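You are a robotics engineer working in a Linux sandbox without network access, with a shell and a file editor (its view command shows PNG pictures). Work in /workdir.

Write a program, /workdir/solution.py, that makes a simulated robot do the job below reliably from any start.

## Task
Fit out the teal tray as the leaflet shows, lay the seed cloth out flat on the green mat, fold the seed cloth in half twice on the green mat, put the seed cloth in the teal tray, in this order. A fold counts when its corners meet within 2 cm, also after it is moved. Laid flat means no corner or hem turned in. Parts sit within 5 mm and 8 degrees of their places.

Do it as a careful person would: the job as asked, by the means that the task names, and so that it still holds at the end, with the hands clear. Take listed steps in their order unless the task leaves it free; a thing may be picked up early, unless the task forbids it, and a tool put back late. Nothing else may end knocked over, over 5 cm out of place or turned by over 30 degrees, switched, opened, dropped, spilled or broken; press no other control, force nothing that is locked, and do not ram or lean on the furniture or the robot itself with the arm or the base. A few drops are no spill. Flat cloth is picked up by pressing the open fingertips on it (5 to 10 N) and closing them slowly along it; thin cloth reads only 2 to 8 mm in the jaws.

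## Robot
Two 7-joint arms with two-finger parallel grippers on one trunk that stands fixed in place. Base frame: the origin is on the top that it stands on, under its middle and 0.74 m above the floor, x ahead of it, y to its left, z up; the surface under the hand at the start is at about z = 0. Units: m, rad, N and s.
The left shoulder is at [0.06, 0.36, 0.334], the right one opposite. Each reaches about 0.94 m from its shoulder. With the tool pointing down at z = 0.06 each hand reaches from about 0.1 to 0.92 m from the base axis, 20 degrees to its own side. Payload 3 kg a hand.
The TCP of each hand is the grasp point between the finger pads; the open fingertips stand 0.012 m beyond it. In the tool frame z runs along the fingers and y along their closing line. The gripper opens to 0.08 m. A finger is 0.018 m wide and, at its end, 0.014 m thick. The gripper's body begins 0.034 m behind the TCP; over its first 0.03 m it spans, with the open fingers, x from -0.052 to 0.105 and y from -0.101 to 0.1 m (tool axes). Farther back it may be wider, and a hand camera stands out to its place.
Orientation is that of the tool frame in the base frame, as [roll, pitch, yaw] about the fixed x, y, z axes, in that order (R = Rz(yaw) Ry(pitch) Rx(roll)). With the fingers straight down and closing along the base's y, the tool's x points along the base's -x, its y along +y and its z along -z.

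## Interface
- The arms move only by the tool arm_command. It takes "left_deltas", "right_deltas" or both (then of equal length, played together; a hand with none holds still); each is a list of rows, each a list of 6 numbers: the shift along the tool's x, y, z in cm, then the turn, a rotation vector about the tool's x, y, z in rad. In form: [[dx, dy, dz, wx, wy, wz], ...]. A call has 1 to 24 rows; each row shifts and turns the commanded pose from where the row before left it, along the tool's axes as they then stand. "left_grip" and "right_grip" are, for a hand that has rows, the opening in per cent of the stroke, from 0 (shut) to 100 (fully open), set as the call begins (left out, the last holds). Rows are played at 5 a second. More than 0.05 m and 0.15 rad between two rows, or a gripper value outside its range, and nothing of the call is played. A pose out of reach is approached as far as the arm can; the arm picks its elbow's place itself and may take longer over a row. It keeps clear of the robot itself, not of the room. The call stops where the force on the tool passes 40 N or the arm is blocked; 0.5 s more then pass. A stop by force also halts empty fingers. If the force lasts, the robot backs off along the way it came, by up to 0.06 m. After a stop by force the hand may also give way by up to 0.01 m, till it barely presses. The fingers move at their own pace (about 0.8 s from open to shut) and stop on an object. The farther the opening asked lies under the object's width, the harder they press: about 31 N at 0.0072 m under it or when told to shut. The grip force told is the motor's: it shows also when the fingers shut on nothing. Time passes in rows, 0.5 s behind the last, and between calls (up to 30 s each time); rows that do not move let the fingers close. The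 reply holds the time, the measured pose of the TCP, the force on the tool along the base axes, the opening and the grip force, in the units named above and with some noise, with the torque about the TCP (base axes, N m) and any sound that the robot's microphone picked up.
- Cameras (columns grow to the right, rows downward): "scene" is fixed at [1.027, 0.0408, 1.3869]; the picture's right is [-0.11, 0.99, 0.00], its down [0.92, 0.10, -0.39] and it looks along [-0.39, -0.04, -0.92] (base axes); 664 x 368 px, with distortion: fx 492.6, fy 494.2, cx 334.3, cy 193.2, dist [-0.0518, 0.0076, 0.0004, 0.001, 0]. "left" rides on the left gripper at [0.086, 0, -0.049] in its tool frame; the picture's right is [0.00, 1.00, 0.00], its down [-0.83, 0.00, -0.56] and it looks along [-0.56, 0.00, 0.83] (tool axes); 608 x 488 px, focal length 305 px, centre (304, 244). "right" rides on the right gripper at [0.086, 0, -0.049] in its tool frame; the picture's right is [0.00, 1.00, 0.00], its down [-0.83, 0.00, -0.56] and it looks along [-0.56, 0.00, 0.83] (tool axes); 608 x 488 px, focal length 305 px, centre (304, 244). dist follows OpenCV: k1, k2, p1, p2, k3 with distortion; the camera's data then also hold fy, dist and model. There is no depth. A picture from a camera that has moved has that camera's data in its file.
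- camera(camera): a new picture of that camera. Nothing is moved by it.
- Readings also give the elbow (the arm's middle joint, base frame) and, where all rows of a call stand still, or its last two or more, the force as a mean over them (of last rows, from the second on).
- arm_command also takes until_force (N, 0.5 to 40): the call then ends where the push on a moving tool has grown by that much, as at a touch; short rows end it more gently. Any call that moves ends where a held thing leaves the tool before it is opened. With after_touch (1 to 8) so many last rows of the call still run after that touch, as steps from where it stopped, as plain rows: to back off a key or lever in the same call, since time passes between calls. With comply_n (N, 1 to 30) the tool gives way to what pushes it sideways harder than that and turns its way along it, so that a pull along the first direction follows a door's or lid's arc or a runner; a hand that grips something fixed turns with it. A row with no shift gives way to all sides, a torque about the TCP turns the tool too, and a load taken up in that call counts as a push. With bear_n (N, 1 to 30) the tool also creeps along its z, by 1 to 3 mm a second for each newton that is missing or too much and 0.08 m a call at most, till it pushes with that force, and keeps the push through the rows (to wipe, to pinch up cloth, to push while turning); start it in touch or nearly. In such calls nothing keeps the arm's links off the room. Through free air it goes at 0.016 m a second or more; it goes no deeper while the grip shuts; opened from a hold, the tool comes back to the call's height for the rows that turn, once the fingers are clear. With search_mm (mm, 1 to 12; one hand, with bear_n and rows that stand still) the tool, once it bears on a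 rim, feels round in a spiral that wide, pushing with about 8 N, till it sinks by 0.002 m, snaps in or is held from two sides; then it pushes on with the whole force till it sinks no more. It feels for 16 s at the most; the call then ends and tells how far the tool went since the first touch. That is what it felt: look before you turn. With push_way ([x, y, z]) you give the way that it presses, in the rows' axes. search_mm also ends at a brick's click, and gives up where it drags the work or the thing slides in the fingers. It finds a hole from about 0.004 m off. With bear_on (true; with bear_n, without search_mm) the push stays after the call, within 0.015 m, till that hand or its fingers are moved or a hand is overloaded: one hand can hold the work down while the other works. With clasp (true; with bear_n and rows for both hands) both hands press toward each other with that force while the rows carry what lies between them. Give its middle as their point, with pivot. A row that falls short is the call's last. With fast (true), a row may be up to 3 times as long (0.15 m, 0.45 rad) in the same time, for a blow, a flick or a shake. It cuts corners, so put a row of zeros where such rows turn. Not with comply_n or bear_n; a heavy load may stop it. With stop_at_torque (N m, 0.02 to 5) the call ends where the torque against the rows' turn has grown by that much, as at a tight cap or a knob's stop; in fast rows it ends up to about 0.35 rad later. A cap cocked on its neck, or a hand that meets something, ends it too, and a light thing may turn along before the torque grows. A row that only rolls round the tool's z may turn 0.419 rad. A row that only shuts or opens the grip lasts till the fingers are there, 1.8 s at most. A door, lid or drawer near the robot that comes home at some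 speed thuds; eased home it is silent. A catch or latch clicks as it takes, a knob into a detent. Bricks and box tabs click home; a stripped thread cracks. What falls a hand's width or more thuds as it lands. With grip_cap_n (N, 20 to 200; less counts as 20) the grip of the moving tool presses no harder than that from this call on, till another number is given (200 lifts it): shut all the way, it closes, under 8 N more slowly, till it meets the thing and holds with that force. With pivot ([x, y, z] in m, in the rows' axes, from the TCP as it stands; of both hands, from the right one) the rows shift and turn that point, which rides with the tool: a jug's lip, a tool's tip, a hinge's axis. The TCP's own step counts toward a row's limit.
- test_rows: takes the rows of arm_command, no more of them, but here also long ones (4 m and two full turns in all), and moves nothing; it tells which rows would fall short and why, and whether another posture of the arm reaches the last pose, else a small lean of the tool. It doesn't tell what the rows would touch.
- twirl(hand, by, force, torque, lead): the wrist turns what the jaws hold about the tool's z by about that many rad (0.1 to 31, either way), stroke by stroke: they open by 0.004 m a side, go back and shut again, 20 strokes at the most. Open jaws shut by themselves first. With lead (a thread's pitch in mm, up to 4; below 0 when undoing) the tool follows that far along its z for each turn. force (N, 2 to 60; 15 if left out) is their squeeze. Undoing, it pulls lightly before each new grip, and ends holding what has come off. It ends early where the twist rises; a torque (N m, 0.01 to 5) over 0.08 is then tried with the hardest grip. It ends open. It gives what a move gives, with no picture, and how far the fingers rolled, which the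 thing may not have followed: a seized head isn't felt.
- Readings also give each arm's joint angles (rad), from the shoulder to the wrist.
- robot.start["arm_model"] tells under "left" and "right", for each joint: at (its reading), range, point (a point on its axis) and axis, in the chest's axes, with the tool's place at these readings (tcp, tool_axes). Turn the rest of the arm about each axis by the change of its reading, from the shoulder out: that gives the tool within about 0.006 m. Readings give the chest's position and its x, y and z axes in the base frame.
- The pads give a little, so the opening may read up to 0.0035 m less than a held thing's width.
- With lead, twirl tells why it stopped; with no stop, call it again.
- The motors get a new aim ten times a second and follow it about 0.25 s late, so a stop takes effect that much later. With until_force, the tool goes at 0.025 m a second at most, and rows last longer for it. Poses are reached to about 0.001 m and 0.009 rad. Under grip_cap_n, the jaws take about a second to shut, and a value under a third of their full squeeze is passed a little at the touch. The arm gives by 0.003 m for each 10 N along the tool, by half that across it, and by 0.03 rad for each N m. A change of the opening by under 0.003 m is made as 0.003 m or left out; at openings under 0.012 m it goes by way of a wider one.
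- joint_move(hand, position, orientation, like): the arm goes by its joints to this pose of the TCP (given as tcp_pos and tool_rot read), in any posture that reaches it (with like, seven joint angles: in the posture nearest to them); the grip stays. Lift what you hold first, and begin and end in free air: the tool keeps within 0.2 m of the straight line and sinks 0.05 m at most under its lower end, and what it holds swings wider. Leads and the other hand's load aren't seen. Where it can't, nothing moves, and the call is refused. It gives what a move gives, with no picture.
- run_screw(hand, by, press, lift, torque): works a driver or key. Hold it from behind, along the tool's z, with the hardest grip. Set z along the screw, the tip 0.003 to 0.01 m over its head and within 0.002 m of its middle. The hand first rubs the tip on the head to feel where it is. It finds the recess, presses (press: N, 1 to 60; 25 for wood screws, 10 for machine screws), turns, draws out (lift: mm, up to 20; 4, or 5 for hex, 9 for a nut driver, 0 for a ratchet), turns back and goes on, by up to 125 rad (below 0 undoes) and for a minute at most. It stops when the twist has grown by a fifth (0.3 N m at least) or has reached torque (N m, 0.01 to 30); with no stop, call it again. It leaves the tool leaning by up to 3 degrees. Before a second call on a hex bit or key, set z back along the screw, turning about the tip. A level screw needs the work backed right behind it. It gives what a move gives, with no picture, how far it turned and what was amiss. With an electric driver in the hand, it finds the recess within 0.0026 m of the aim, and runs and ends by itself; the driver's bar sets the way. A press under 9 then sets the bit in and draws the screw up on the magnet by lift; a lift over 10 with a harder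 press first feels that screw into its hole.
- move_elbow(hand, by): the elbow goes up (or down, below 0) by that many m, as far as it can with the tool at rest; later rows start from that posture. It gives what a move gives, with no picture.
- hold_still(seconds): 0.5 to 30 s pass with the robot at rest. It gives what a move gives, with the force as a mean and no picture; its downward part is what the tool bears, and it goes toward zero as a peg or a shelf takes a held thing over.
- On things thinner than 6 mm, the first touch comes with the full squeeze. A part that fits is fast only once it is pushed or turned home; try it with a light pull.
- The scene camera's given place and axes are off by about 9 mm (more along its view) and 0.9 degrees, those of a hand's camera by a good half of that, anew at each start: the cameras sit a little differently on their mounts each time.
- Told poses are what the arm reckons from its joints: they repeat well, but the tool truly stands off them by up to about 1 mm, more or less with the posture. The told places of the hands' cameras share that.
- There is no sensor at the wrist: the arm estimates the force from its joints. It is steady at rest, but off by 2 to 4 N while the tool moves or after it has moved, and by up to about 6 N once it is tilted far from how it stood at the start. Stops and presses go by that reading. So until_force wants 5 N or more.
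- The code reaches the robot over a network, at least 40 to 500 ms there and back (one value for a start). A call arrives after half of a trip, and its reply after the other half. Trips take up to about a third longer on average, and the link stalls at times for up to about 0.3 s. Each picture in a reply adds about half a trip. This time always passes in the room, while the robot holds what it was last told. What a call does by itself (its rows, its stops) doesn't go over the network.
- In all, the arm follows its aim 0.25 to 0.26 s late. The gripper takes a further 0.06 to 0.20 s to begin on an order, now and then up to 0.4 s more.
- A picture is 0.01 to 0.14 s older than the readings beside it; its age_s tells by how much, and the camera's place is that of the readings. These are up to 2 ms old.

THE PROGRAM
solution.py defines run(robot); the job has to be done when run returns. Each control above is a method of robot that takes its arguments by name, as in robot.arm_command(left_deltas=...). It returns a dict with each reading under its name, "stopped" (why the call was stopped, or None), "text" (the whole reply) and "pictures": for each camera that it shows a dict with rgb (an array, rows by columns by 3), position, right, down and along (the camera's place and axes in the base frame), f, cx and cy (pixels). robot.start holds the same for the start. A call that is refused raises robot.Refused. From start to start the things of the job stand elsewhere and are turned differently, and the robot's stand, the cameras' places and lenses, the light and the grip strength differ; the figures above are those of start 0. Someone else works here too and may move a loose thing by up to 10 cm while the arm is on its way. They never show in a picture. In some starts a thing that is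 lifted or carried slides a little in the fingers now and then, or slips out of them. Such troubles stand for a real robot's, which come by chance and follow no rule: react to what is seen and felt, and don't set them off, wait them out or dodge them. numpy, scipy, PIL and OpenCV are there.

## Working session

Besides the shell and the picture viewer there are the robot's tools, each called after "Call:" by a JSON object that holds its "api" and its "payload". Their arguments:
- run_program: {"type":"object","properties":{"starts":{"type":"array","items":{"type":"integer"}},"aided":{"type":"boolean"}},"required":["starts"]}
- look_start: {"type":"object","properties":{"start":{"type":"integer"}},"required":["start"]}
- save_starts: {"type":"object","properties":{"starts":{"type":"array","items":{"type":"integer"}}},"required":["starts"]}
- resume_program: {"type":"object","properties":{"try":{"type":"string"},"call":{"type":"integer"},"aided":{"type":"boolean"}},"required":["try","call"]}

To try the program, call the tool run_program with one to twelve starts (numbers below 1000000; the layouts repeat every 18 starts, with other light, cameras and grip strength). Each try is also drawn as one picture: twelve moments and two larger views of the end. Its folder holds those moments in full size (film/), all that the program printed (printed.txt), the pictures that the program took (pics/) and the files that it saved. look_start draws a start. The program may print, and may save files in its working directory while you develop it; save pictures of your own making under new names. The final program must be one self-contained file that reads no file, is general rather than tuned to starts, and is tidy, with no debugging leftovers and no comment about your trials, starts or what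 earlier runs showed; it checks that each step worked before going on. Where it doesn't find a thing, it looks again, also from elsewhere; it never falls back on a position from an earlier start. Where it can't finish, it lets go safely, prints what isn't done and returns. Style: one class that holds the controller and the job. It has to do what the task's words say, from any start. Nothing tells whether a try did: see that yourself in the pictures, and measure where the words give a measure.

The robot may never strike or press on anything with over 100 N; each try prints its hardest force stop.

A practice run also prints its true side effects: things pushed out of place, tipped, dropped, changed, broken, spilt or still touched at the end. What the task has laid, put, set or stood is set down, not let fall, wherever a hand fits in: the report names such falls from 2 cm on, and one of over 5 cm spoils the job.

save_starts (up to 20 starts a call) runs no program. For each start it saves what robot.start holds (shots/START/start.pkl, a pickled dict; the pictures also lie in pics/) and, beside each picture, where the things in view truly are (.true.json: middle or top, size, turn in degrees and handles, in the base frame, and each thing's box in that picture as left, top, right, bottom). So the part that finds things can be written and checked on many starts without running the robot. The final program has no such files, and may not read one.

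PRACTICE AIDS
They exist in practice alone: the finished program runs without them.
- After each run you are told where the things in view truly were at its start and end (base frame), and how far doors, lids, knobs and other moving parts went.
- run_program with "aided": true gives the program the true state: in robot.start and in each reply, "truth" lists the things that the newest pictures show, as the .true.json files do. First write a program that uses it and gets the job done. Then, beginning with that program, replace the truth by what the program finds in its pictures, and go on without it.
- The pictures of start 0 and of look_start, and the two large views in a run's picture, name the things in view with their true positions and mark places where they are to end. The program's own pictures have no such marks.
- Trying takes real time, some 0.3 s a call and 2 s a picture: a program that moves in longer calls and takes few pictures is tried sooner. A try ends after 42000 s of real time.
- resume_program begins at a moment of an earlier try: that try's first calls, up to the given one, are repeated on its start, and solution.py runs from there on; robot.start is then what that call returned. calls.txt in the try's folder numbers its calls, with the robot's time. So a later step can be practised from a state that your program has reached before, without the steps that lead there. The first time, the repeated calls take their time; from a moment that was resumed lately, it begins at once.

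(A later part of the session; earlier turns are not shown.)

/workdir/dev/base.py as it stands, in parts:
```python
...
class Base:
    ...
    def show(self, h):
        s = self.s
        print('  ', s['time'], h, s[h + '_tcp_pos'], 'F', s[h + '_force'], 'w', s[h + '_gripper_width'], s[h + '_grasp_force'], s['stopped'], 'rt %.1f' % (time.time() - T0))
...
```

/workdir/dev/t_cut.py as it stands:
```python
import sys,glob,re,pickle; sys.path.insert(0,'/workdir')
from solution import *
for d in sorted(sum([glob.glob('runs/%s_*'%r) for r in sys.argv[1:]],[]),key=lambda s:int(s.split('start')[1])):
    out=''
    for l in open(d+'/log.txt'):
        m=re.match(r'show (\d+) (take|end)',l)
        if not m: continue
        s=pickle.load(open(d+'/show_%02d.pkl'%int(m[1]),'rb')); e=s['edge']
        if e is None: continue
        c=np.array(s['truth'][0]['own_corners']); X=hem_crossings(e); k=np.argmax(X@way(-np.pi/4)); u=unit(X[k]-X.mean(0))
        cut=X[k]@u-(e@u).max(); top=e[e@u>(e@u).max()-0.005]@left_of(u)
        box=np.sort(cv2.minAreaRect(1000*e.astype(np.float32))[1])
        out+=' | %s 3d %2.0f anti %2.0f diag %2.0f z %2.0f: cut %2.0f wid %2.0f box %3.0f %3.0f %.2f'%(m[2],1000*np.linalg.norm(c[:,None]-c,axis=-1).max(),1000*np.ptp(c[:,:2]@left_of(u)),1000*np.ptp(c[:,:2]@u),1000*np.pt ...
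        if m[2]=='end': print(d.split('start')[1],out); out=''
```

Call:
{"api": "run_program", "payload": {"starts": [60,61,62,63,64,65,66,67,68,69,70,71], "aided": true}}

```text
start 60: the program ran to its end; ended at 933 s after 527 calls; force stops 0; side effects: none; picture: runs/123_start60/film.png
truly, at the start (base frame, m): teal tray middle [0.542, 0.334, 0.016], turned 89.0 degrees; bamboo lath middle [0.52, -0.45, 0.011], turned 40.0 degrees; bamboo lath middle [0.563, -0.325, 0.022], turned 94.0 degrees; bamboo lath middle [0.559, -0.271, 0.022], turned 94.0 degrees; bamboo lath middle [0.582, -0.175, 0.011], turned 85.0 degrees; white seed label middle [0.391, -0.279, 0.049], turned 94.0 degrees; seed cloth middle [0.52, 0.046, 0.025], its own corners [[0.619, 0.007, 0.027], [0.556, 0.053, 0.001], [0.426, 0.064, 0.001], [0.55, 0.011, 0.037]], 15% lying open; green mat top [0.51, 0.005, 0.0], turned 90.0 degrees; teal tray top [0.549, 0.334, 0.016], turned 89.0 degrees; parts board middle [0.531, -0.3, 0.014], turned 94.0 degrees
truly, at the end (base frame, m): teal tray middle [0.539, 0.323, 0.016], turned 86.0 degrees; bamboo lath middle [0.546, 0.295, 0.01], turned 86.0 degrees; bamboo lath middle [0.542, 0.244, 0.01], turned -93.0 degrees; bamboo lath middle [0.551, 0.4, 0.01], turned -93.0 degrees; bamboo lath middle [0.548, 0.349, 0.01], turned 86.0 degrees; white seed label middle [0.423, 0.33, 0.053], turned 87.0 degrees; seed cloth middle [0.549, 0.326, 0.022], its own corners [[0.623, 0.252, 0.021], [0.622, 0.253, 0.016], [0.628, 0.254, 0.018], [0.628, 0.252, 0.019]], 25% lying open; green mat top [0.51, 0.005, 0.0], turned 90.0 degrees; teal tray top [0.546, 0.322, 0.016], turned 86.0 degrees; parts board middle [0.531,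 -0.3, 0.014], turned 94.0 degrees

start 61: the program ran to its end; ended at 1087 s after 624 calls; force stops 0; side effects: none; picture: runs/123_start61/film.png
truly, at the start (base frame, m): teal tray middle [0.508, 0.233, 0.016], turned 88.0 degrees; bamboo lath middle [0.456, -0.515, 0.018], turned 108.0 degrees; bamboo lath middle [0.548, -0.435, 0.022], turned 89.0 degrees; bamboo lath middle [0.549, -0.381, 0.022], turned 89.0 degrees; bamboo lath middle [0.512, -0.314, 0.022], turned 94.0 degrees; white seed label middle [0.381, -0.374, 0.049], turned 89.0 degrees; seed cloth middle [0.515, -0.073, 0.024], its own corners [[0.618, -0.055, 0.026], [0.548, -0.05, 0.001], [0.447, -0.044, 0.001], [0.551, -0.106, 0.001]], 15% lying open; green mat top [0.51, -0.095, 0.0], turned 90.0 degrees; teal tray top [0.515, 0.232, 0.016], turned 88.0 degrees; parts board middle [0.519, -0.408, 0.014], turned 89.0 degrees; leaflet middle [0.195, -0.077, 0.133], turned 90.0 degrees
truly, at the end (base frame, m): teal tray middle [0.507, 0.232, 0.016], turned 88.0 degrees; bamboo lath middle [0.511, 0.154, 0.01], turned -92.0 degrees; bamboo lath middle [0.514, 0.207, 0.01], turned 88.0 degrees; bamboo lath middle [0.514, 0.259, 0.01], turned 88.0 degrees; bamboo lath middle [0.514, 0.31, 0.01], turned 88.0 degrees; white seed label middle [0.393, 0.236, 0.053], turned 88.0 degrees; seed cloth middle [0.513, 0.234, 0.022], its own corners [[0.593, 0.164, 0.018], [0.588, 0.163, 0.023], [0.589, 0.163, 0.017], [0.593, 0.165, 0.016]], 24% lying open; green mat top [0.51, -0.095, 0.0], turned 90.0 degrees; teal tray top [0.514, 0.232, 0.016], turned 88.0 degrees; parts board middle [0.519, -0.408, 0.014], turned 89.0 degrees; leaflet middle [0.195, -0.077, 0.133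], turned 90.0 degrees

start 62: the program ran to its end; ended at 884 s after 520 calls; force stops 0; side effects: none; picture: runs/123_start62/film.png
truly, at the start (base frame, m): teal tray middle [0.53, 0.331, 0.016], turned 84.0 degrees; bamboo lath middle [0.58, -0.466, 0.016], turned 148.0 degrees; bamboo lath middle [0.547, -0.345, 0.022], turned 94.0 degrees; bamboo lath middle [0.543, -0.291, 0.022], turned 94.0 degrees; bamboo lath middle [0.599, -0.211, 0.016], turned 101.0 degrees; white seed label middle [0.374, -0.3, 0.049], turned 94.0 degrees; seed cloth middle [0.433, 0.049, 0.026], its own corners [[0.541, 0.042, 0.011], [0.457, 0.052, 0.002], [0.346, 0.091, 0.001], [0.447, 0.005, 0.024]], 15% lying open; green mat top [0.51, 0.005, 0.0], turned 90.0 degrees; teal tray top [0.537, 0.33, 0.016], turned 84.0 degrees; parts board middle [0.515, -0.32, 0.014], turned 94.0 degrees; leaflet middle [0.196, -0.021, 0.133], turned 81.0 degrees
truly, at the end (base frame, m): teal tray middle [0.53, 0.333, 0.016], turned 84.0 degrees; bamboo lath middle [0.528, 0.256, 0.01], turned -96.0 degrees; bamboo lath middle [0.539, 0.36, 0.01], turned -96.0 degrees; bamboo lath middle [0.545, 0.411, 0.01], turned -96.0 degrees; bamboo lath middle [0.534, 0.308, 0.01], turned -96.0 degrees; white seed label middle [0.415, 0.347, 0.053], turned 84.0 degrees; seed cloth middle [0.545, 0.337, 0.022], its own corners [[0.626, 0.266, 0.016], [0.626, 0.27, 0.018], [0.62, 0.268, 0.022], [0.611, 0.26, 0.017]], 25% lying open; green mat top [0.51, 0.005, 0.0], turned 90.0 degrees; teal tray top [0.537, 0.333, 0.016], turned 84.0 degrees; parts board middle [0.515, -0.32, 0.014], turned 94.0 degrees

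start 63: the program ran to its end; ended at 1394 s after 711 calls; force stops 0; side effects: none; picture: runs/123_start63/film.png
truly, at the start (base frame, m): teal tray middle [0.514, 0.329, 0.016], turned 95.0 degrees; bamboo lath middle [0.581, -0.47, 0.011], turned -138.0 degrees; bamboo lath middle [0.539, -0.342, 0.022], turned 90.0 degrees; bamboo lath middle [0.539, -0.288, 0.022], turned 90.0 degrees; bamboo lath middle [0.509, -0.213, 0.016], turned 76.0 degrees; white seed label middle [0.37, -0.286, 0.049], turned 90.0 degrees; seed cloth middle [0.452, -0.017, 0.021], its own corners [[0.558, -0.043, 0.018], [0.473, -0.025, 0.001], [0.359, -0.014, 0.001], [0.484, -0.042, 0.034]], 17% lying open; green mat top [0.51, 0.005, 0.0], turned 90.0 degrees; teal tray top [0.521, 0.33, 0.016], turned 95.0 degrees; parts board middle [0.509, -0.315, 0.014], turned 90.0 degrees
truly, at the end (base frame, m): teal tray middle [0.514, 0.331, 0.016], turned 95.0 degrees; bamboo lath middle [0.526, 0.254, 0.01], turned -85.0 degrees; bamboo lath middle [0.523, 0.306, 0.01], turned 95.0 degrees; bamboo lath middle [0.518, 0.358, 0.01], turned 95.0 degrees; bamboo lath middle [0.512, 0.41, 0.01], turned 95.0 degrees; white seed label middle [0.399, 0.32, 0.053], turned 95.0 degrees; seed cloth middle [0.517, 0.333, 0.023], its own corners [[0.601, 0.271, 0.017], [0.608, 0.279, 0.016], [0.609, 0.275, 0.017], [0.591, 0.273, 0.03]], 24% lying open; green mat top [0.51, 0.005, 0.0], turned 90.0 degrees; teal tray top [0.52, 0.332, 0.016], turned 95.0 degrees; parts board middle [0.509, -0.315, 0.014], turned 90.0 degrees

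start 64: the program ran to its end; ended at 882 s after 483 calls; force stops 0; side effects: none; picture: runs/123_start64/film.png
truly, at the start (base frame, m): teal tray middle [0.533, 0.38, 0.016], turned 90.0 degrees; bamboo lath middle [0.497, -0.38, 0.006], turned -90.0 degrees; bamboo lath middle [0.56, -0.287, 0.022], turned 90.0 degrees; bamboo lath middle [0.56, -0.233, 0.022], turned 90.0 degrees; bamboo lath middle [0.326, -0.303, 0.006], turned -13.0 degrees; white seed label middle [0.391, -0.23, 0.049], turned 90.0 degrees; seed cloth middle [0.478, 0.079, 0.027], its own corners [[0.579, 0.058, 0.011], [0.503, 0.089, 0.001], [0.398, 0.093, 0.001], [0.481, 0.034, 0.029]], 14% lying open; green mat top [0.51, 0.055, 0.0], turned 90.0 degrees; teal tray top [0.54, 0.38, 0.016], turned 90.0 degrees; parts board middle [0.53, -0.26, 0.014], turned 90.0 degrees
truly, at the end (base frame, m): teal tray middle [0.533, 0.382, 0.016], turned 90.0 degrees; bamboo lath middle [0.54, 0.304, 0.01], turned -90.0 degrees; bamboo lath middle [0.539, 0.408, 0.01], turned 90.0 degrees; bamboo lath middle [0.54, 0.459, 0.01], turned 89.0 degrees; bamboo lath middle [0.538, 0.357, 0.01], turned 90.0 degrees; white seed label middle [0.417, 0.382, 0.053], turned 90.0 degrees; seed cloth middle [0.546, 0.391, 0.02], its own corners [[0.634, 0.329, 0.015], [0.634, 0.331, 0.017], [0.632, 0.331, 0.019], [0.625, 0.327, 0.01]], 25% lying open; green mat top [0.51, 0.055, 0.0], turned 90.0 degrees; teal tray top [0.54, 0.382, 0.016], turned 90.0 degrees; parts board middle [0.53, -0.26, 0.014], turned 90.0 degrees

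start 65: the program ran to its end; ended at 808 s after 500 calls; force stops 1, the hardest at 40 N; side effects: none; picture: runs/123_start65/film.png
truly, at the start (base frame, m): teal tray middle [0.529, 0.371, 0.016], turned 83.0 degrees; bamboo lath middle [0.586, -0.407, 0.006], turned -100.0 degrees; bamboo lath middle [0.56, -0.287, 0.022], turned 90.0 degrees; bamboo lath middle [0.56, -0.233, 0.022], turned 90.0 degrees; bamboo lath middle [0.56, -0.179, 0.022], turned 90.0 degrees; white seed label middle [0.391, -0.23, 0.049], turned 90.0 degrees; seed cloth middle [0.515, 0.068, 0.025], its own corners [[0.613, 0.069, 0.009], [0.547, 0.085, 0.001], [0.436, 0.126, 0.001], [0.526, 0.015, 0.001]], 16% lying open; green mat top [0.51, 0.055, 0.0], turned 90.0 degrees; teal tray top [0.536, 0.371, 0.016], turned 83.0 degrees; parts board middle [0.53, -0.26, 0.014], turned 90.0 degrees; leaflet middle [0.196, 0.027, 0.133], turned 100.0 degrees
truly, at the end (base frame, m): teal tray middle [0.528, 0.373, 0.016], turned 83.0 degrees; bamboo lath middle [0.533, 0.346, 0.01], turned 83.0 degrees; bamboo lath middle [0.526, 0.295, 0.01], turned -97.0 degrees; bamboo lath middle [0.538, 0.398, 0.01], turned 83.0 degrees; bamboo lath middle [0.545, 0.448, 0.01], turned 83.0 degrees; white seed label middle [0.414, 0.388, 0.053], turned 84.0 degrees; seed cloth middle [0.533, 0.375, 0.023], its own corners [[0.595, 0.29, 0.017], [0.604, 0.298, 0.017], [0.604, 0.293, 0.017], [0.591, 0.294, 0.023]], 24% lying open; green mat top [0.51, 0.055, 0.0], turned 90.0 degrees; teal tray top [0.535, 0.372, 0.016], turned 83.0 degrees; parts board middle [0.53, -0.26, 0.014], turned 90.0 degrees

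start 66: the program ran to its end; ended at 1159 s after 708 calls; force stops 0; side effects: none; picture: runs/123_start66/film.png
truly, at the start (base frame, m): teal tray middle [0.536, 0.227, 0.016], turned 79.0 degrees; bamboo lath middle [0.569, -0.535, 0.015], turned 63.0 degrees; bamboo lath middle [0.556, -0.444, 0.022], turned 91.0 degrees; bamboo lath middle [0.555, -0.39, 0.022], turned 91.0 degrees; bamboo lath middle [0.612, -0.336, 0.022], turned 86.0 degrees; white seed label middle [0.386, -0.39, 0.049], turned 91.0 degrees; seed cloth middle [0.513, -0.054, 0.021], its own corners [[0.611, -0.07, 0.013], [0.545, -0.035, 0.001], [0.427, -0.02, 0.001], [0.536, -0.104, 0.001]], 15% lying open; green mat top [0.51, -0.095, 0.0], turned 90.0 degrees; teal tray top [0.542, 0.225, 0.016], turned 79.0 degrees; parts board middle [0.526, -0.417, 0.014], turned 91.0 degrees; leaflet middle [0.208, -0.085, 0.133], turned 83.0 degrees
truly, at the end (base frame, m): teal tray middle [0.536, 0.227, 0.016], turned 79.0 degrees; bamboo lath middle [0.527, 0.15, 0.01], turned 79.0 degrees; bamboo lath middle [0.547, 0.252, 0.01], turned 79.0 degrees; bamboo lath middle [0.557, 0.303, 0.01], turned 79.0 degrees; bamboo lath middle [0.537, 0.202, 0.01], turned 79.0 degrees; white seed label middle [0.423, 0.253, 0.053], turned 79.0 degrees; seed cloth middle [0.542, 0.226, 0.022], its own corners [[0.606, 0.142, 0.025], [0.599, 0.144, 0.019], [0.611, 0.144, 0.017], [0.608, 0.144, 0.019]], 24% lying open; green mat top [0.51, -0.095, 0.0], turned 90.0 degrees; teal tray top [0.542, 0.226, 0.016], turned 79.0 degrees; parts board middle [0.526, -0.417, 0.014], turned 91.0 degrees; leaflet middle [0.208, -0.085, 0.133], turned 83.0 degrees

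start 67: the program ran to its end; ended at 1424 s after 828 calls; force stops 0; side effects: none; picture: runs/123_start67/film.png
truly, at the start (base frame, m): teal tray middle [0.535, 0.322, 0.016], turned 94.0 degrees; bamboo lath middle [0.502, -0.472, 0.01], turned -58.0 degrees; bamboo lath middle [0.55, -0.338, 0.022], turned 80.0 degrees; bamboo lath middle [0.56, -0.284, 0.022], turned 80.0 degrees; bamboo lath middle [0.569, -0.231, 0.022], turned 80.0 degrees; white seed label middle [0.394, -0.251, 0.049], turned 80.0 degrees; seed cloth middle [0.49, -0.059, 0.021], its own corners [[0.587, -0.042, 0.018], [0.52, -0.035, 0.001], [0.401, -0.048, 0.001], [0.523, -0.089, 0.001]], 16% lying open; green mat top [0.51, 0.005, 0.0], turned 90.0 degrees; teal tray top [0.542, 0.322, 0.016], turned 94.0 degrees; parts board middle [0.525, -0.306, 0.014], turned 80.0 degrees; leaflet middle [0.202, 0.021, 0.133], turned 93.0 degrees
truly, at the end (base frame, m): teal tray middle [0.532, 0.33, 0.016], turned 93.0 degrees; bamboo lath middle [0.543, 0.253, 0.01], turned 93.0 degrees; bamboo lath middle [0.54, 0.305, 0.01], turned 93.0 degrees; bamboo lath middle [0.537, 0.356, 0.01], turned 93.0 degrees; bamboo lath middle [0.535, 0.408, 0.01], turned 92.0 degrees; white seed label middle [0.419, 0.325, 0.053], turned 93.0 degrees; seed cloth middle [0.592, -0.009, 0.004], its own corners [[0.641, -0.098, 0.001], [0.665, -0.083, 0.008], [0.679, -0.077, 0.004], [0.647, -0.094, 0.001]], 28% lying open; green mat top [0.51, 0.005, 0.0], turned 90.0 degrees; teal tray top [0.539, 0.33, 0.016], turned 93.0 degrees; parts board middle [0.525, -0.306, 0.014], turned 80.0 degrees; leaflet middle [0.202, 0.021, 0.133], turned 93.0 degrees
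Stopped, because a fold did not come out square. Not done: fold the cloth twice; put the cloth in the tray.

start 68: the program ran to its end; ended at 774 s after 471 calls; force stops 0; side effects: none; picture: runs/123_start68/film.png
truly, at the start (base frame, m): teal tray middle [0.507, 0.321, 0.016], turned 87.0 degrees; bamboo lath middle [0.511, -0.497, 0.011], turned 165.0 degrees; bamboo lath middle [0.546, -0.349, 0.022], turned 88.0 degrees; bamboo lath middle [0.548, -0.295, 0.022], turned 88.0 degrees; bamboo lath middle [0.549, -0.241, 0.022], turned 88.0 degrees; white seed label middle [0.379, -0.286, 0.049], turned 88.0 degrees; seed cloth middle [0.446, 0.018, 0.025], its own corners [[0.547, 0.01, 0.008], [0.459, 0.01, 0.001], [0.386, 0.028, 0.001], [0.476, -0.001, 0.039]], 16% lying open; green mat top [0.51, 0.005, 0.0], turned 90.0 degrees; teal tray top [0.514, 0.321, 0.016], turned 87.0 degrees; parts board middle [0.517, -0.321, 0.014], turned 88.0 degrees; leaflet middle [0.194, -0.019, 0.133], turned 93.0 degrees
truly, at the end (base frame, m): teal tray middle [0.503, 0.322, 0.016], turned 86.0 degrees; bamboo lath middle [0.505, 0.245, 0.01], turned 86.0 degrees; bamboo lath middle [0.509, 0.297, 0.01], turned 86.0 degrees; bamboo lath middle [0.514, 0.401, 0.01], turned 86.0 degrees; bamboo lath middle [0.511, 0.349, 0.01], turned 86.0 degrees; white seed label middle [0.388, 0.33, 0.053], turned 86.0 degrees; seed cloth middle [0.512, 0.325, 0.021], its own corners [[0.585, 0.249, 0.018], [0.591, 0.255, 0.018], [0.591, 0.254, 0.02], [0.586, 0.254, 0.023]], 25% lying open; green mat top [0.51, 0.005, 0.0], turned 90.0 degrees; teal tray top [0.51, 0.322, 0.016], turned 86.0 degrees; parts board middle [0.517, -0.321, 0.014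], turned 88.0 degrees; leaflet middle [0.194, -0.019, 0.133], turned 93.0 degrees

start 69: the program ran to its end; ended at 1323 s after 755 calls; force stops 0; side effects: none; picture: runs/123_start69/film.png
truly, at the start (base frame, m): teal tray middle [0.512, 0.328, 0.016], turned 88.0 degrees; bamboo lath middle [0.503, -0.438, 0.014], turned 105.0 degrees; bamboo lath middle [0.534, -0.343, 0.022], turned 88.0 degrees; bamboo lath middle [0.536, -0.289, 0.022], turned 88.0 degrees; bamboo lath middle [0.587, -0.211, 0.013], turned 111.0 degrees; white seed label middle [0.367, -0.281, 0.049], turned 88.0 degrees; seed cloth middle [0.535, -0.025, 0.021], its own corners [[0.628, 0.011, 0.011], [0.568, 0.001, 0.001], [0.45, -0.004, 0.002], [0.571, -0.075, 0.001]], 16% lying open; green mat top [0.51, 0.005, 0.0], turned 90.0 degrees; teal tray top [0.519, 0.328, 0.016], turned 88.0 degrees; parts board middle [0.505, -0.315, 0.014], turned 88.0 degrees; leaflet middle [0.173, 0.012, 0.133], turned 90.0 degrees
truly, at the end (base frame, m): teal tray middle [0.512, 0.328, 0.016], turned 88.0 degrees; bamboo lath middle [0.517, 0.251, 0.01], turned -92.0 degrees; bamboo lath middle [0.518, 0.302, 0.01], turned -92.0 degrees; bamboo lath middle [0.52, 0.355, 0.01], turned 88.0 degrees; bamboo lath middle [0.521, 0.406, 0.01], turned 88.0 degrees; white seed label middle [0.396, 0.333, 0.053], turned 88.0 degrees; seed cloth middle [0.516, 0.326, 0.022], its own corners [[0.593, 0.251, 0.024], [0.588, 0.253, 0.017], [0.583, 0.245, 0.017], [0.584, 0.253, 0.039]], 24% lying open; green mat top [0.51, 0.005, 0.0], turned 90.0 degrees; teal tray top [0.518, 0.328, 0.016], turned 88.0 degrees; parts board middle [0.505, -0.315, 0.014], turned 88.0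 degrees

start 70: the program ran to its end; ended at 641 s after 399 calls; force stops 0; side effects: none; picture: runs/123_start70/film.png
truly, at the start (base frame, m): teal tray middle [0.529, 0.32, 0.016], turned 88.0 degrees; bamboo lath middle [0.556, -0.466, 0.01], turned 117.0 degrees; bamboo lath middle [0.544, -0.342, 0.022], turned 88.0 degrees; bamboo lath middle [0.546, -0.288, 0.022], turned 88.0 degrees; bamboo lath middle [0.548, -0.234, 0.022], turned 88.0 degrees; white seed label middle [0.377, -0.28, 0.049], turned 88.0 degrees; seed cloth middle [0.512, 0.004, 0.025], its own corners [[0.61, 0.024, 0.013], [0.527, 0.016, 0.001], [0.417, 0.003, 0.001], [0.543, -0.028, 0.033]], 14% lying open; teal tray top [0.536, 0.32, 0.016], turned 88.0 degrees; parts board middle [0.515, -0.314, 0.014], turned 88.0 degrees
truly, at the end (base frame, m): teal tray middle [0.529, 0.325, 0.016], turned 87.0 degrees; bamboo lath middle [0.53, 0.247, 0.01], turned 87.0 degrees; bamboo lath middle [0.534, 0.299, 0.01], turned 87.0 degrees; bamboo lath middle [0.536, 0.351, 0.01], turned 87.0 degrees; bamboo lath middle [0.538, 0.403, 0.01], turned 87.0 degrees; white seed label middle [0.413, 0.33, 0.053], turned 88.0 degrees; seed cloth middle [0.532, 0.326, 0.022], its own corners [[0.6, 0.246, 0.02], [0.607, 0.254, 0.017], [0.609, 0.248, 0.022], [0.599, 0.256, 0.035]], 25% lying open; green mat top [0.51, 0.005, 0.0], turned 90.0 degrees; teal tray top [0.535, 0.324, 0.016], turned 87.0 degrees; parts board middle [0.515, -0.314, 0.014], turned 88.0 degrees

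start 71: the program ran to its end; ended at 787 s after 415 calls; force stops 0; side effects: none; picture: runs/123_start71/film.png
truly, at the start (base frame, m): teal tray middle [0.522, 0.37, 0.016], turned 86.0 degrees; bamboo lath middle [0.461, -0.39, 0.012], turned -86.0 degrees; bamboo lath middle [0.539, -0.297, 0.022], turned 95.0 degrees; bamboo lath middle [0.535, -0.243, 0.022], turned 95.0 degrees; bamboo lath middle [0.529, -0.156, 0.006], turned -85.0 degrees; white seed label middle [0.366, -0.255, 0.049], turned 95.0 degrees; seed cloth middle [0.513, 0.03, 0.025], its own corners [[0.621, 0.017, 0.031], [0.548, 0.04, 0.001], [0.424, 0.037, 0.001], [0.541, 0.002, 0.033]], 15% lying open; green mat top [0.51, 0.055, 0.0], turned 90.0 degrees; teal tray top [0.529, 0.37, 0.016], turned 86.0 degrees; parts board middle [0.507, -0.273, 0.014], turned 95.0 degrees
truly, at the end (base frame, m): teal tray middle [0.523, 0.374, 0.016], turned 86.0 degrees; bamboo lath middle [0.533, 0.4, 0.01], turned 85.0 degrees; bamboo lath middle [0.527, 0.348, 0.01], turned 85.0 degrees; bamboo lath middle [0.536, 0.452, 0.01], turned 86.0 degrees; bamboo lath middle [0.524, 0.297, 0.01], turned -94.0 degrees; white seed label middle [0.408, 0.385, 0.053], turned 85.0 degrees; seed cloth middle [0.534, 0.379, 0.021], its own corners [[0.616, 0.309, 0.017], [0.607, 0.307, 0.014], [0.61, 0.306, 0.024], [0.615, 0.31, 0.023]], 25% lying open; green mat top [0.51, 0.055, 0.0], turned 90.0 degrees; teal tray top [0.529, 0.374, 0.016], turned 86.0 degrees; parts board middle [0.507, -0.273, 0.014], turned 95.0 degrees; leaflet middle [0.189, 0.063, 0.133], turned 84.0 degrees
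```

```bash
cd /workdir; r=$(ls -d runs/* | sort | tail -1 | cut -c6-8); python3 dev/t_cut.py $r; grep "TROUBLE\|FORCE\|ELBOW" runs/${r}_*/log.txt | cut -c1-150; for d in runs/${r}_*; do echo $d passes $(grep -c "^show [0-9]*  area" $d/log.txt) sweeps $(grep -c "^show.*sweep" $d/log.txt) slips $(grep -c " slip " $d/log.txt) $(cat $d/printed.txt); done
```

```text
60  | take 3d  9 anti  2 diag  8 z  5: cut  3 wid 13 box 160 163 0.97 | end 3d  7 anti  5 diag  5 z  5: cut  2 wid 13 box 158 164 0.94
61  | take 3d 10 anti  3 diag  3 z  9: cut  2 wid 14 box 160 165 0.95 | end 3d  9 anti  5 diag  3 z  7: cut  7 wid 14 box 155 162 0.92
62  | take 3d 22 anti 21 diag 10 z  8: cut  6 wid 15 box 161 165 0.95 | end 3d 18 anti 18 diag  7 z  6: cut  7 wid 15 box 160 165 0.94
63  | take 3d 22 anti 15 diag 11 z 12: cut  5 wid 13 box 161 170 0.95 | end 3d 23 anti 14 diag 14 z 14: cut  8 wid 17 box 159 166 0.87
64  | take 3d 13 anti  9 diag 10 z  4: cut  4 wid 16 box 161 164 0.97 | end 3d 12 anti  9 diag  6 z  9: cut  5 wid 15 box 163 167 0.92
65  | take 3d 16 anti 13 diag  8 z  5: cut  7 wid 13 box 160 169 0.95 | end 3d 15 anti 13 diag  9 z  6: cut 11 wid 17 box 159 166 0.87
66  | take 3d 19 anti 15 diag 12 z 10: cut  2 wid 13 box 159 166 0.95 | end 3d 12 anti  9 diag  8 z  8: cut  5 wid 15 box 156 166 0.89
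68  | take 3d  9 anti  9 diag  3 z  6: cut  3 wid 16 box 161 164 0.97 | end 3d  8 anti  8 diag  4 z  5: cut  4 wid 18 box 157 165 0.94
69  | take 3d 25 anti 12 diag  7 z 23: cut  6 wid 22 box 163 164 0.96 | end 3d 23 anti 11 diag  8 z 22: cut  3 wid 15 box 157 164 0.93
70  | take 3d 20 anti  9 diag 10 z 19: cut  0 wid  9 box 158 165 0.96 | end 3d 20 anti 11 diag 13 z 18: cut  4 wid 10 box 158 164 0.92
71  | take 3d 12 anti 10 diag  7 z  9: cut  3 wid 13 box 162 164 0.96 | end 3d 12 anti  8 diag  5 z 10: cut  2 wid 14 box 162 167 0.93
runs/123_start60/log.txt:TROUBLE what was held slipped from the fingers
runs/123_start60/log.txt:TROUBLE the left hand could not get to its place
runs/123_start60/log.txt:TROUBLE the label is no longer where it was seen
runs/123_start61/log.txt:TROUBLE what was held slipped from the fingers
runs/123_start61/log.txt:TROUBLE the cloth's corners do not meet
runs/123_start62/log.txt:TROUBLE what was held slipped from the fingers
runs/123_start62/log.txt:TROUBLE the lath is no longer where it was seen
runs/123_start62/log.txt:TROUBLE what was held slipped from the fingers
runs/123_start63/log.txt:TROUBLE a fold did not come out square
runs/123_start64/log.txt:TROUBLE what was held slipped from the fingers
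runs/123_start64/log.txt:TROUBLE a lath could not be taken
runs/123_start64/log.txt:TROUBLE what was held slipped from the fingers
runs/123_start65/log.txt:FORCE {'rest': 0, 'opening': 0.031} time: 58.4 | left_tcp_pos: [0.5065, 0.4532, 0.0167] | left_tool_rot: [3.14, 0.039, 3.02] 
runs/123_start65/log.txt:TROUBLE a lath could not be taken
runs/123_start66/log.txt:TROUBLE a lath could not be taken
runs/123_start67/log.txt:TROUBLE the cloth's corners do not meet
runs/123_start67/log.txt:TROUBLE a fold did not come out square
runs/123_start68/log.txt:TROUBLE what was held slipped from the fingers
runs/123_start68/log.txt:TROUBLE what was held slipped from the fingers
runs/123_start68/log.txt:TROUBLE what was held slipped from the fingers
runs/123_start69/log.txt:TROUBLE a lath could not be taken
runs/123_start69/log.txt:TROUBLE what was held slipped from the fingers
runs/123_start69/log.txt:TROUBLE a fold did not come out square
runs/123_start60 passes 5 sweeps 0 slips 0
runs/123_start61 passes 6 sweeps 3 slips 0
runs/123_start62 passes 4 sweeps 1 slips 0
runs/123_start63 passes 10 sweeps 6 slips 0
runs/123_start64 passes 3 sweeps 5 slips 0
runs/123_start65 passes 4 sweeps 5 slips 0
runs/123_start66 passes 11 sweeps 7 slips 0
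runs/123_start67 passes 10 sweeps 11 slips 0 Stopped, because a fold did not come out square. Not done: fold the cloth twice; put the cloth in the tray.
runs/123_start68 passes 4 sweeps 0 slips 0
runs/123_start69 passes 10 sweeps 8 slips 1
runs/123_start70 passes 4 sweeps 0 slips 0
runs/123_start71 passes 4 sweeps 1 slips 0
```

```bash
cd /workdir; for s in 61 63 67 69 70; do echo == $s; grep "skew\|CN pinched\|CN FOLDED\|CN MISSED\|CN astride\|box\|blunt\|TROUBLE a fold\|TROUBLE the cl\|FLAT" -h runs/123_start$s/log.txt | cut -c1-120; grep -B2 "FLAT" runs/123_start$s/log.txt | grep "shape\|corners" | cut -c1-150; done
```

```text
== 61
show 9 FLAT area 0.99 open 0.98
   skew 6.6
   CN pinched [[669,73,6],[405,65,17],[411,-250,17],[667,-242,2]] pairs 257 264 all 414 0.028
   CN FOLDED [[620,66,8],[619,62,1],[621,-255,1],[619,-246,3]] pairs 8 9 all 321 0.01
   box [160. 321.] 0.974
   CN astride [[591,45,8],[590,41,1],[592,-237,1],[591,-228,3]] pairs 8 9 all 282 0.073
   CN pinched [[596,32,8],[594,30,1],[601,-219,1],[602,-205,4]] pairs 8 14 all 251 0.073
   CN FOLDED [[660,-191,11],[663,-186,3],[663,-189,2],[642,-195,4]] pairs 3 10 all 23 0.026
   box [162. 165.] 0.939
   blunt 8.0
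TROUBLE the cloth's corners do not meet
show 13 FLAT area 1.00 open 1.00
   skew -3.0
   CN pinched [[392,66,4],[670,69,1],[671,-249,1],[409,-246,18]] pairs 263 278 all 421 0.028
   CN FOLDED [[619,64,1],[620,65,3],[622,-252,2],[621,-253,1]] pairs 2 2 all 318 0.009
   box [162. 319.] 0.965
   CN astride [[596,41,1],[597,42,3],[599,-231,3],[599,-231,1]] pairs 2 2 all 273 0.074
   CN pinched [[604,22,1],[606,20,2],[603,-218,3],[602,-219,2]] pairs 2 3 all 241 0.074
   CN FOLDED [[660,-187,7],[659,-189,11],[656,-187,2],[659,-188,6]] pairs 2 5 all 10 0.013
   box [160. 165.] 0.954
   blunt 2.3
   box [155. 162.] 0.918
   blunt 6.8
   shape [307. 313. 299. 309.] [ 93. 105. 100.  96.] [1. 0. 0. 1.]
   corners [[689, 71, 6], [387, 66, 17], [392, -249, 16], [686, -243, 2]] sides [314. 302. 315. 294.] 0.98 0.017
   shape [311. 310. 302. 315.] [102. 100. 100.  96.] [1. 0. 1. 0.]
   corners [[374, 65, 4], [688, 70, 1], [691, -247, 1], [392, -245, 17]] sides [311. 314. 317. 299.] 1.0 0.017
== 63
show 13 FLAT area 0.99 open 0.98
   skew -4.3
   CN pinched [[398,165,4],[398,-151,1],[672,-159,1],[672,157,1]] pairs 274 274 all 424 0.028
   CN FOLDED [[620,167,1],[619,-150,5],[622,-152,7],[617,161,3]] pairs 4 7 all 319 0.011
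   box [163. 320.] 0.974
   CN astride [[586,153,1],[589,-137,4],[590,-140,6],[585,147,3]] pairs 4 6 all 293 0.075
   CN pinched [[593,140,1],[589,-138,5],[590,-141,6],[593,130,4]] pairs 3 10 all 281 0.075
   CN MISSED [[591,147,1],[592,-140,4],[592,-144,5],[591,138,4]] pairs 4 9 all 291 0.044
   box [173. 291.] 0.811
   box [173. 291.] 0.811
TROUBLE a fold did not come out square
show 21 FLAT area 0.99 open 0.97
   skew -8.4
   CN pinched [[685,-139,6],[407,-142,4],[408,172,16],[671,170,9]] pairs 263 278 all 417 0.029
   CN FOLDED [[618,-152,10],[620,-149,1],[619,169,1],[619,155,12]] pairs 10 18 all 321 0.014
   box [163. 320.] 0.961
   CN astride [[593,-131,9],[596,-129,1],[597,148,1],[597,134,12]] pairs 9 18 all 279 0.074
   CN pinched [[596,-118,10],[598,-118,1],[608,125,1],[607,107,11]] pairs 9 21 all 243 0.074
   CN FOLDED [[648,-90,1],[658,-86,1],[662,-88,2],[643,-90,13]] pairs 5 11 all 22 0.024
   box [160. 170.] 0.946
   blunt 5.7
   box [159. 166.] 0.871
   blunt 8.5
   shape [312. 299. 312. 299.] [ 82. 102. 102. 114.] [ 3.  0. -0.  2.]
   corners [[386, 163, 4], [392, -150, 2], [690, -157, 1], [688, 156, 1]] sides [302. 313. 298. 313.] 0.98 0.017
   shape [302. 312. 314. 299.] [119.  91.  99.  89.] [0. 1. 1. 1.]
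   corners [[707, -134, 7], [394, -144, 4], [390, 169, 16], [687, 169, 9]] sides [304. 313. 313. 297.] 0.97 0.016
== 67
show 17 FLAT area 0.98 open 0.97
   skew 11.2
   CN pinched [[662,151,12],[393,156,12],[369,-150,1],[642,-164,1]] pairs 269 273 all 420 0.029
   CN FOLDED [[617,168,13],[619,161,1],[619,-152,4],[619,-146,4]] pairs 6 14 all 320 0.013
   box [160. 320.] 0.963
   CN astride [[593,143,12],[595,136,1],[596,-131,4],[597,-126,4]] pairs 5 13 all 274 0.074
   CN pinched [[596,131,13],[597,128,1],[602,-117,5],[606,-104,3]] pairs 12 14 all 248 0.074
   CN FOLDED [[661,-85,16],[662,-82,1],[657,-88,1],[634,-94,5]] pairs 8 15 all 31 0.023
   box [162. 164.] 0.942
   blunt 9.2
TROUBLE the cloth's corners do not meet
show 25 FLAT area 0.97 open 0.97
   skew -3.9
   CN pinched [[660,-146,13],[626,165,3],[354,136,1],[385,-172,1]] pairs 274 276 all 416 0.028
   CN FOLDED [[619,-149,17],[622,162,6],[619,165,2],[619,-150,8]] pairs 6 9 all 315 0.017
   box [161. 316.] 0.964
   CN astride [[592,-132,16],[594,145,6],[591,148,2],[593,-132,9]] pairs 6 7 all 280 0.074
   CN pinched [[608,-101,15],[602,128,6],[599,132,3],[609,-102,9]] pairs 6 6 all 234 0.074
   CN FOLDED [[641,-98,1],[665,-83,8],[679,-77,4],[647,-94,1]] pairs 7 16 all 44 0.017
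   box [170. 172.] 0.892
TROUBLE a fold did not come out square
   shape [296. 307. 309. 307.] [111. 110. 102.  98.] [1. 0. 1. 0.]
   corners [[682, 148, 12], [379, 154, 12], [349, -143, 1], [658, -165, 1]] sides [314. 303. 299. 310.] 0.97 0.013
   shape [305. 296. 310. 311.] [ 92.  97. 105.  98.] [ 1.  4.  0. -0.]
   corners [[678, -141, 13], [639, 168, 3], [334, 127, 1], [369, -170, 3]] sides [311. 312. 308. 299.] 0.97 0.013
== 69
show 6 FLAT area 0.98 open 0.97
   skew -3.1
   CN pinched [[683,-118,6],[414,-151,10],[362,153,1],[640,189,1]] pairs 271 280 all 420 0.027
   CN FOLDED [[618,-159,9],[621,-155,1],[617,162,4],[621,153,4]] pairs 9 10 all 321 0.014
   box [163. 322.] 0.939
TROUBLE a fold did not come out square
show 22 FLAT area 1.00 open 0.98
   skew 2.4
   CN pinched [[399,157,13],[395,-151,1],[672,-156,9],[673,153,11]] pairs 274 277 all 415 0.028
   CN FOLDED [[620,168,5],[617,-145,9],[619,-148,14],[618,159,19]] pairs 6 17 all 316 0.019
   box [163. 318.] 0.975
   CN astride [[590,155,5],[591,-133,10],[592,-136,14],[589,146,19]] pairs 5 17 all 291 0.069
   CN pinched [[599,135,6],[600,-112,9],[600,-117,14],[598,127,19]] pairs 7 15 all 252 0.069
   CN FOLDED [[673,-82,9],[667,-82,1],[662,-88,1],[666,-79,24]] pairs 8 10 all 25 0.024
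   box [162. 163.] 0.968
   blunt 5.4
   box [157. 164.] 0.926
   blunt 3.4
   shape [303. 302. 309. 309.] [106. 114. 112.  86.] [0. 1. 2. 0.]
   corners [[703, -105, 7], [396, -147, 10], [348, 152, 1], [648, 201, 1]] sides [311. 310. 303. 304.] 0.97 0.01
   shape [310. 302. 310. 309.] [100. 102. 116.  97.] [0. 0. 0. 2.]
   corners [[381, 154, 14], [379, -149, 1], [688, -158, 9], [691, 152, 11]] sides [310. 303. 309. 310.] 0.98 0.015
== 70
show 5 FLAT area 0.98 open 0.96
   skew 10.9
   CN pinched [[675,-151,1],[400,-150,12],[400,156,17],[661,160,14]] pairs 261 275 all 412 0.029
   CN FOLDED [[619,-147,5],[621,-148,4],[620,166,1],[611,163,16]] pairs 2 18 all 314 0.016
   box [162. 317.] 0.957
   CN astride [[588,-129,5],[590,-130,4],[597,145,1],[587,141,16]] pairs 2 18 all 275 0.075
   CN pinched [[595,-113,5],[597,-115,4],[603,133,1],[594,129,16]] pairs 3 18 all 248 0.075
   CN FOLDED [[656,-81,3],[666,-79,1],[669,-81,7],[662,-74,20]] pairs 7 10 all 20 0.02
   box [159. 164.] 0.96
   blunt 0.9
   box [158. 164.] 0.919
   blunt 4.5
   shape [303. 304. 306. 303.] [117. 100. 118.  94.] [ 0.  1.  0. -0.]
   corners [[690, -149, 1], [380, -149, 12], [384, 154, 17], [680, 158, 14]] sides [307. 310. 303. 296.] 0.96 0.017
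```

```bash
cd /workdir; grep -B8 -A6 "^FORCE" runs/123_start65/log.txt | cut -c1-330; echo; grep -B6 -A6 "could not get to its place" runs/123_start60/log.txt | cut -c1-260
```

```text
  40.0 lowered   l [ 521 -178   28] F[1 1 0] w46.0 g0 |  rt55
  41.2 shut      l [ 521 -178   28] F[1 1 0] w23.3 g35 |  rt56
  43.3 lifted    l [ 521 -177   95] F[0 1 0] w23.1 g35 |  rt59
   tray [535.9 371.2] -7.0 ([0.536, 0.371, 0.016], 83.0)
   in hand [38.4  0.7 -8.7 -0.  42.9 -0. ] 0.86 -9.1
   stayed [-0.3 -0.3 -2. ] 1.0
  57.5 lowered   l [507 453  17] F[0 2 4] w23.1 g36 | stopped in row 10 (left hand): the force on the tool changed by as much as was asked; the commanded pose now l rt79
   short -0.2
FORCE {'rest': 0, 'opening': 0.031} time: 58.4 | left_tcp_pos: [0.5065, 0.4532, 0.0167] | left_tool_rot: [3.14, 0.039, 3.02] | left_force: [0.7, 0.5, 1.4] | left_mean force: [0.32, -0.02, 4.07] | left_torque: [0.05, 0.01, -0.08] | left_gripper_width: 0.0244 | left_grasp_force: 0.0 | left_joint angles: [-0.061, 0.452, -0.089, 2.5
  58.4 SHORT left [ 0.507  0.453  0.017 -0.121  0.051 -0.001] off 1 [-0.06  0.45 -0.09  2.51  0.31  0.15 -0.57] [0.271, 0.3798, 0.5832] stopped in row 1 (left hand): the force on the tool passed its limit at 40 N (the readings are from after the stop); the commanded pose is now the mea || left joints allow a turn about the tool'
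  68.4 round board [ 0.531 -0.26   0.001 -0.003] rt103
   tray [535.6 372.2] -7.3 ([0.535, 0.372, 0.016], 83.0)
     lath [ 560. -286.   21.] [-0. -0. -8.] None
     lath [ 559. -231.   21.] [0. 0. 2.] None
     lath [ 588. -407.    6.] [-9.  0.  2.] None

 517.3 lowered   l [420 330  89] F[ 1  0 -2] w55.5 g20 | stopped in row 2 (left hand): the force on the tool changed by as much as was asked; the commanded pose now li rt606
   short 0.9
 521.6 SHORT left [ 0.425  0.33   0.158 -0.063 -0.2    0.   ] off 14 [-0.54  0.24  0.7   2.35  2.86 -0.57 -2.82] [0.2031, 0.3829, 0.627]  || left hand out of reach, approached as far as the arm can: row 3 (row 3: joint 5, 6 at its end (1 is at the shoulder); s
 522.4 SHORT left [ 0.413  0.331  0.2   -0.062  0.058 -0.002] off 45 [-0.55  0.22  0.71  2.36  2.87 -0.57 -2.82] [0.1979, 0.381, 0.6289]  || left hand out of reach, approached as far as the arm can: row 1 (row 1: joint 5, 6 at its end (1 is at the shoulder); s
   unwind left [-0.55  0.22  0.71  2.36  2.87 -0.57 -2.82] [-0.55  0.22  0.71  2.36  2.87 -0.57 -2.82] [0. 0. 0. 0. 0. 0.]
 523.2 SHORT left [ 0.425  0.33   0.158 -0.063 -0.2    0.   ] off 13 [-0.55  0.22  0.71  2.36  2.87 -0.57 -2.82] [0.1979, 0.381, 0.6289]  || left hand out of reach, approached as far as the arm can: row 1 (row 1: joint 5, 6 at its end (1 is at the shoulder); s
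TROUBLE the left hand could not get to its place
 525.1 SHORT left [ 0.479  0.286  0.3   -0.4   -0.2    0.   ] off 166 [-0.55  0.22  0.72  2.36  2.87 -0.57 -2.83] [0.1979, 0.381, 0.6289]  || left hand out of reach, approached as far as the arm can: row 1 (row 1: joint 5, 6 at its end (1 is at the shoulder); 
 525.1 SHORT right [ 0.479 -0.275  0.3    0.4   -0.2    0.   ] off 196 [ 0.12 -0.33 -0.31  2.31 -0.12  1.18 -0.44] [0.0362, -0.3888, 0.6582]  || left hand out of reach, approached as far as the arm can: row 1 (row 1: joint 5, 6 at its end (1 is at the shoulder
   unwind left [-0.55  0.22  0.72  2.36  2.87 -0.57 -2.83] [-0.55  0.22  0.72  2.36  2.87 -0.57 -2.83] [0. 0. 0. 0. 0. 0.]
 526.2 SHORT left [ 0.5    0.328  0.304 -1.57  -0.15   0.   ] off 171 [-0.56  0.22  0.72  2.35  2.87 -0.57 -2.85] [0.198, 0.3818, 0.6289]  || left hand out of reach, approached as far as the arm can: row 1 (row 1: joint 5, 6 at its end (1 is at the shoulder); 
 526.2 SHORT right [ 0.5   -0.317  0.304  1.57  -0.15   0.   ] off 143 [ 0.14 -0.33 -0.31  2.32 -0.13  1.17 -0.51] [0.037, -0.389, 0.6591]  || left hand out of reach, approached as far as the arm can: row 1 (row 1: joint 5, 6 at its end (1 is at the shoulder);
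   unwind left [-0.56  0.22  0.72  2.35  2.87 -0.57 -2.85] [-0.56  0.22  0.72  2.35  2.87 -0.57 -2.85] [0. 0. 0. 0. 0. 0.]
```

```bash
cd /workdir; grep -h "commanded pose now li" runs/1*/log.txt runs/0[0-5]*/printed.txt 2>/dev/null | grep -o "the commanded pose now li.*" | awk '{print length, $0}' | sort -rn | head -1 | cut -c1-300; awk '/^ *5[0-9][0-9]\.|^ *4[0-9][0-9]\./{p=1} /PARTS DONE/{p=0} p' runs/123_start60/log.txt | grep -v "lath \[\|SHORT right\|tray \[" | cut -c1-170 | head -70
```

```text
83 the commanded pose now lies on the row's line, as far along as the tool got rt 13.2
 406.5 lowered   l [425 335 104] F[ 2  0 -1] w55.1 g19 | stopped in row 2 (left hand): the force on the tool changed by as much as was asked; the commanded pose now li rt
 423.5 searched  l [428 339 100] F[1 0 6] w55.1 g19 |  rt445
 424.4 lowered   l [428 339 101] F[ 0 -2  1] w55.1 g19 | stopped in row 2 (left hand): the force on the tool changed by as much as was asked; the commanded pose now li rt
   short 18.8
   in hand [-1.2, 1.2, -3.4, 7.5, 236.8, -7.5] 0.52 [-0.8 -1.2]
 433.9 lowered   l [427 338 118] F[ 2  1 -2] w55.5 g20 | stopped in row 2 (left hand): the force on the tool changed by as much as was asked; the commanded pose now li rt
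 441.4 searched  l [425 336  95] F[1 0 5] w55.5 g20 | stopped in row 3 (left hand): it sank and bears again, or is held from two sides; the commanded pose is now th rt475
 442.4 lowered   l [425 336  94] F[1 1 3] w55.5 g20 | stopped in row 2 (left hand): the force on the tool changed by as much as was asked; the commanded pose now li rt476
   short 12.9
   in hand [1.0, 0.2, 2.5, -79.6, 886.1, -5.9] 0.32 [ 0.2 -0.3]
 454.7 lowered   l [426 337  94] F[ 0  0 -1] w55.5 g19 | stopped in row 2 (left hand): the force on the tool changed by as much as was asked; the commanded pose now li rt
 471.9 searched  l [423 337  92] F[ 1 -1  6] w55.5 g20 |  rt526
 472.9 lowered   l [423 337  92] F[ 2  0 -2] w55.5 g20 | stopped in row 2 (left hand): the force on the tool changed by as much as was asked; the commanded pose now li rt
   short 10.3
   in hand [-0.9, 0.9, -1.1, 90.2, 432.8, -13.5] 0.3 [-0.1 -1.5]
 487.6 lowered   l [424 332  92] F[ 1 -1  0] w55.5 g20 | stopped in row 2 (left hand): the force on the tool changed by as much as was asked; the commanded pose now li rt
 504.5 searched  l [425 332  90] F[ 0 -1  6] w55.5 g20 |  rt585
 505.5 lowered   l [425 332  90] F[ 1  0 -1] w55.5 g20 | stopped in row 2 (left hand): the force on the tool changed by as much as was asked; the commanded pose now li rt
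   short 8.4
   in hand [0.7, -0.2, -10.9, 10.9, 321.1, -2.7] 0.58 [-0.2  0. ]
 517.3 lowered   l [420 330  89] F[ 1  0 -2] w55.5 g20 | stopped in row 2 (left hand): the force on the tool changed by as much as was asked; the commanded pose now li rt
   short 0.9
 521.6 SHORT left [ 0.425  0.33   0.158 -0.063 -0.2    0.   ] off 14 [-0.54  0.24  0.7   2.35  2.86 -0.57 -2.82] [0.2031, 0.3829, 0.627]  || left hand out of reach, appro
 522.4 SHORT left [ 0.413  0.331  0.2   -0.062  0.058 -0.002] off 45 [-0.55  0.22  0.71  2.36  2.87 -0.57 -2.82] [0.1979, 0.381, 0.6289]  || left hand out of reach, appro
   unwind left [-0.55  0.22  0.71  2.36  2.87 -0.57 -2.82] [-0.55  0.22  0.71  2.36  2.87 -0.57 -2.82] [0. 0. 0. 0. 0. 0.]
 523.2 SHORT left [ 0.425  0.33   0.158 -0.063 -0.2    0.   ] off 13 [-0.55  0.22  0.71  2.36  2.87 -0.57 -2.82] [0.1979, 0.381, 0.6289]  || left hand out of reach, appro
TROUBLE the left hand could not get to its place
 525.1 SHORT left [ 0.479  0.286  0.3   -0.4   -0.2    0.   ] off 166 [-0.55  0.22  0.72  2.36  2.87 -0.57 -2.83] [0.1979, 0.381, 0.6289]  || left hand out of reach, appr
   unwind left [-0.55  0.22  0.72  2.36  2.87 -0.57 -2.83] [-0.55  0.22  0.72  2.36  2.87 -0.57 -2.83] [0. 0. 0. 0. 0. 0.]
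 526.2 SHORT left [ 0.5    0.328  0.304 -1.57  -0.15   0.   ] off 171 [-0.56  0.22  0.72  2.35  2.87 -0.57 -2.85] [0.198, 0.3818, 0.6289]  || left hand out of reach, appr
   unwind left [-0.56  0.22  0.72  2.35  2.87 -0.57 -2.85] [-0.56  0.22  0.72  2.35  2.87 -0.57 -2.85] [0. 0. 0. 0. 0. 0.]
 527.2 SHORT left [ 0.584  0.228  0.288 -2.8   -0.1    0.   ] off 232 [-0.57  0.22  0.75  2.34  2.87 -0.57 -2.92] [0.1972, 0.382, 0.63]  || left hand out of reach, approa
   unwind left [-0.57  0.22  0.75  2.34  2.87 -0.57 -2.92] [-0.45 -0.3   0.64  2.89  0.41  0.44 -0.35] [-0.  0.  0.  2.  2. -0.]
 532.0 round board [ 0.534 -0.299  0.004  0.063] rt623
   fallen [0.39 0.55 0.6  0.38 0.3 ] [452.0, 249.0, 22.0, 3189.0, 303.0, -348.0]
   hover label right [447.0, 249.0, 22.0, 3253.0, 303.0, -348.0] 0.2 [0.044 0.   ] [([0.423, 0.33, 0.053], 87.0, 2)]
TROUBLE the label is no longer where it was seen
   unwind left [-0.44 -0.28  0.71  2.26  0.15  1.3  -0.23] [ 0.31 -0.21  0.    2.26 -0.02  1.29 -0.08] [ 0.  0. -0. -4.  1.  4.]
 570.0 round board [ 0.531 -0.298  0.004  0.066] rt663
   fallen [0.31 0.27 0.43 0.31 0.38] [622.0, 225.0, 16.0, -35.0, 32.0, -442.0]
   label [421.8 329.6  78.  -42.   -0.    0. ] 0.85 [([0.423, 0.33, 0.053], 87.0, 2)]
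```

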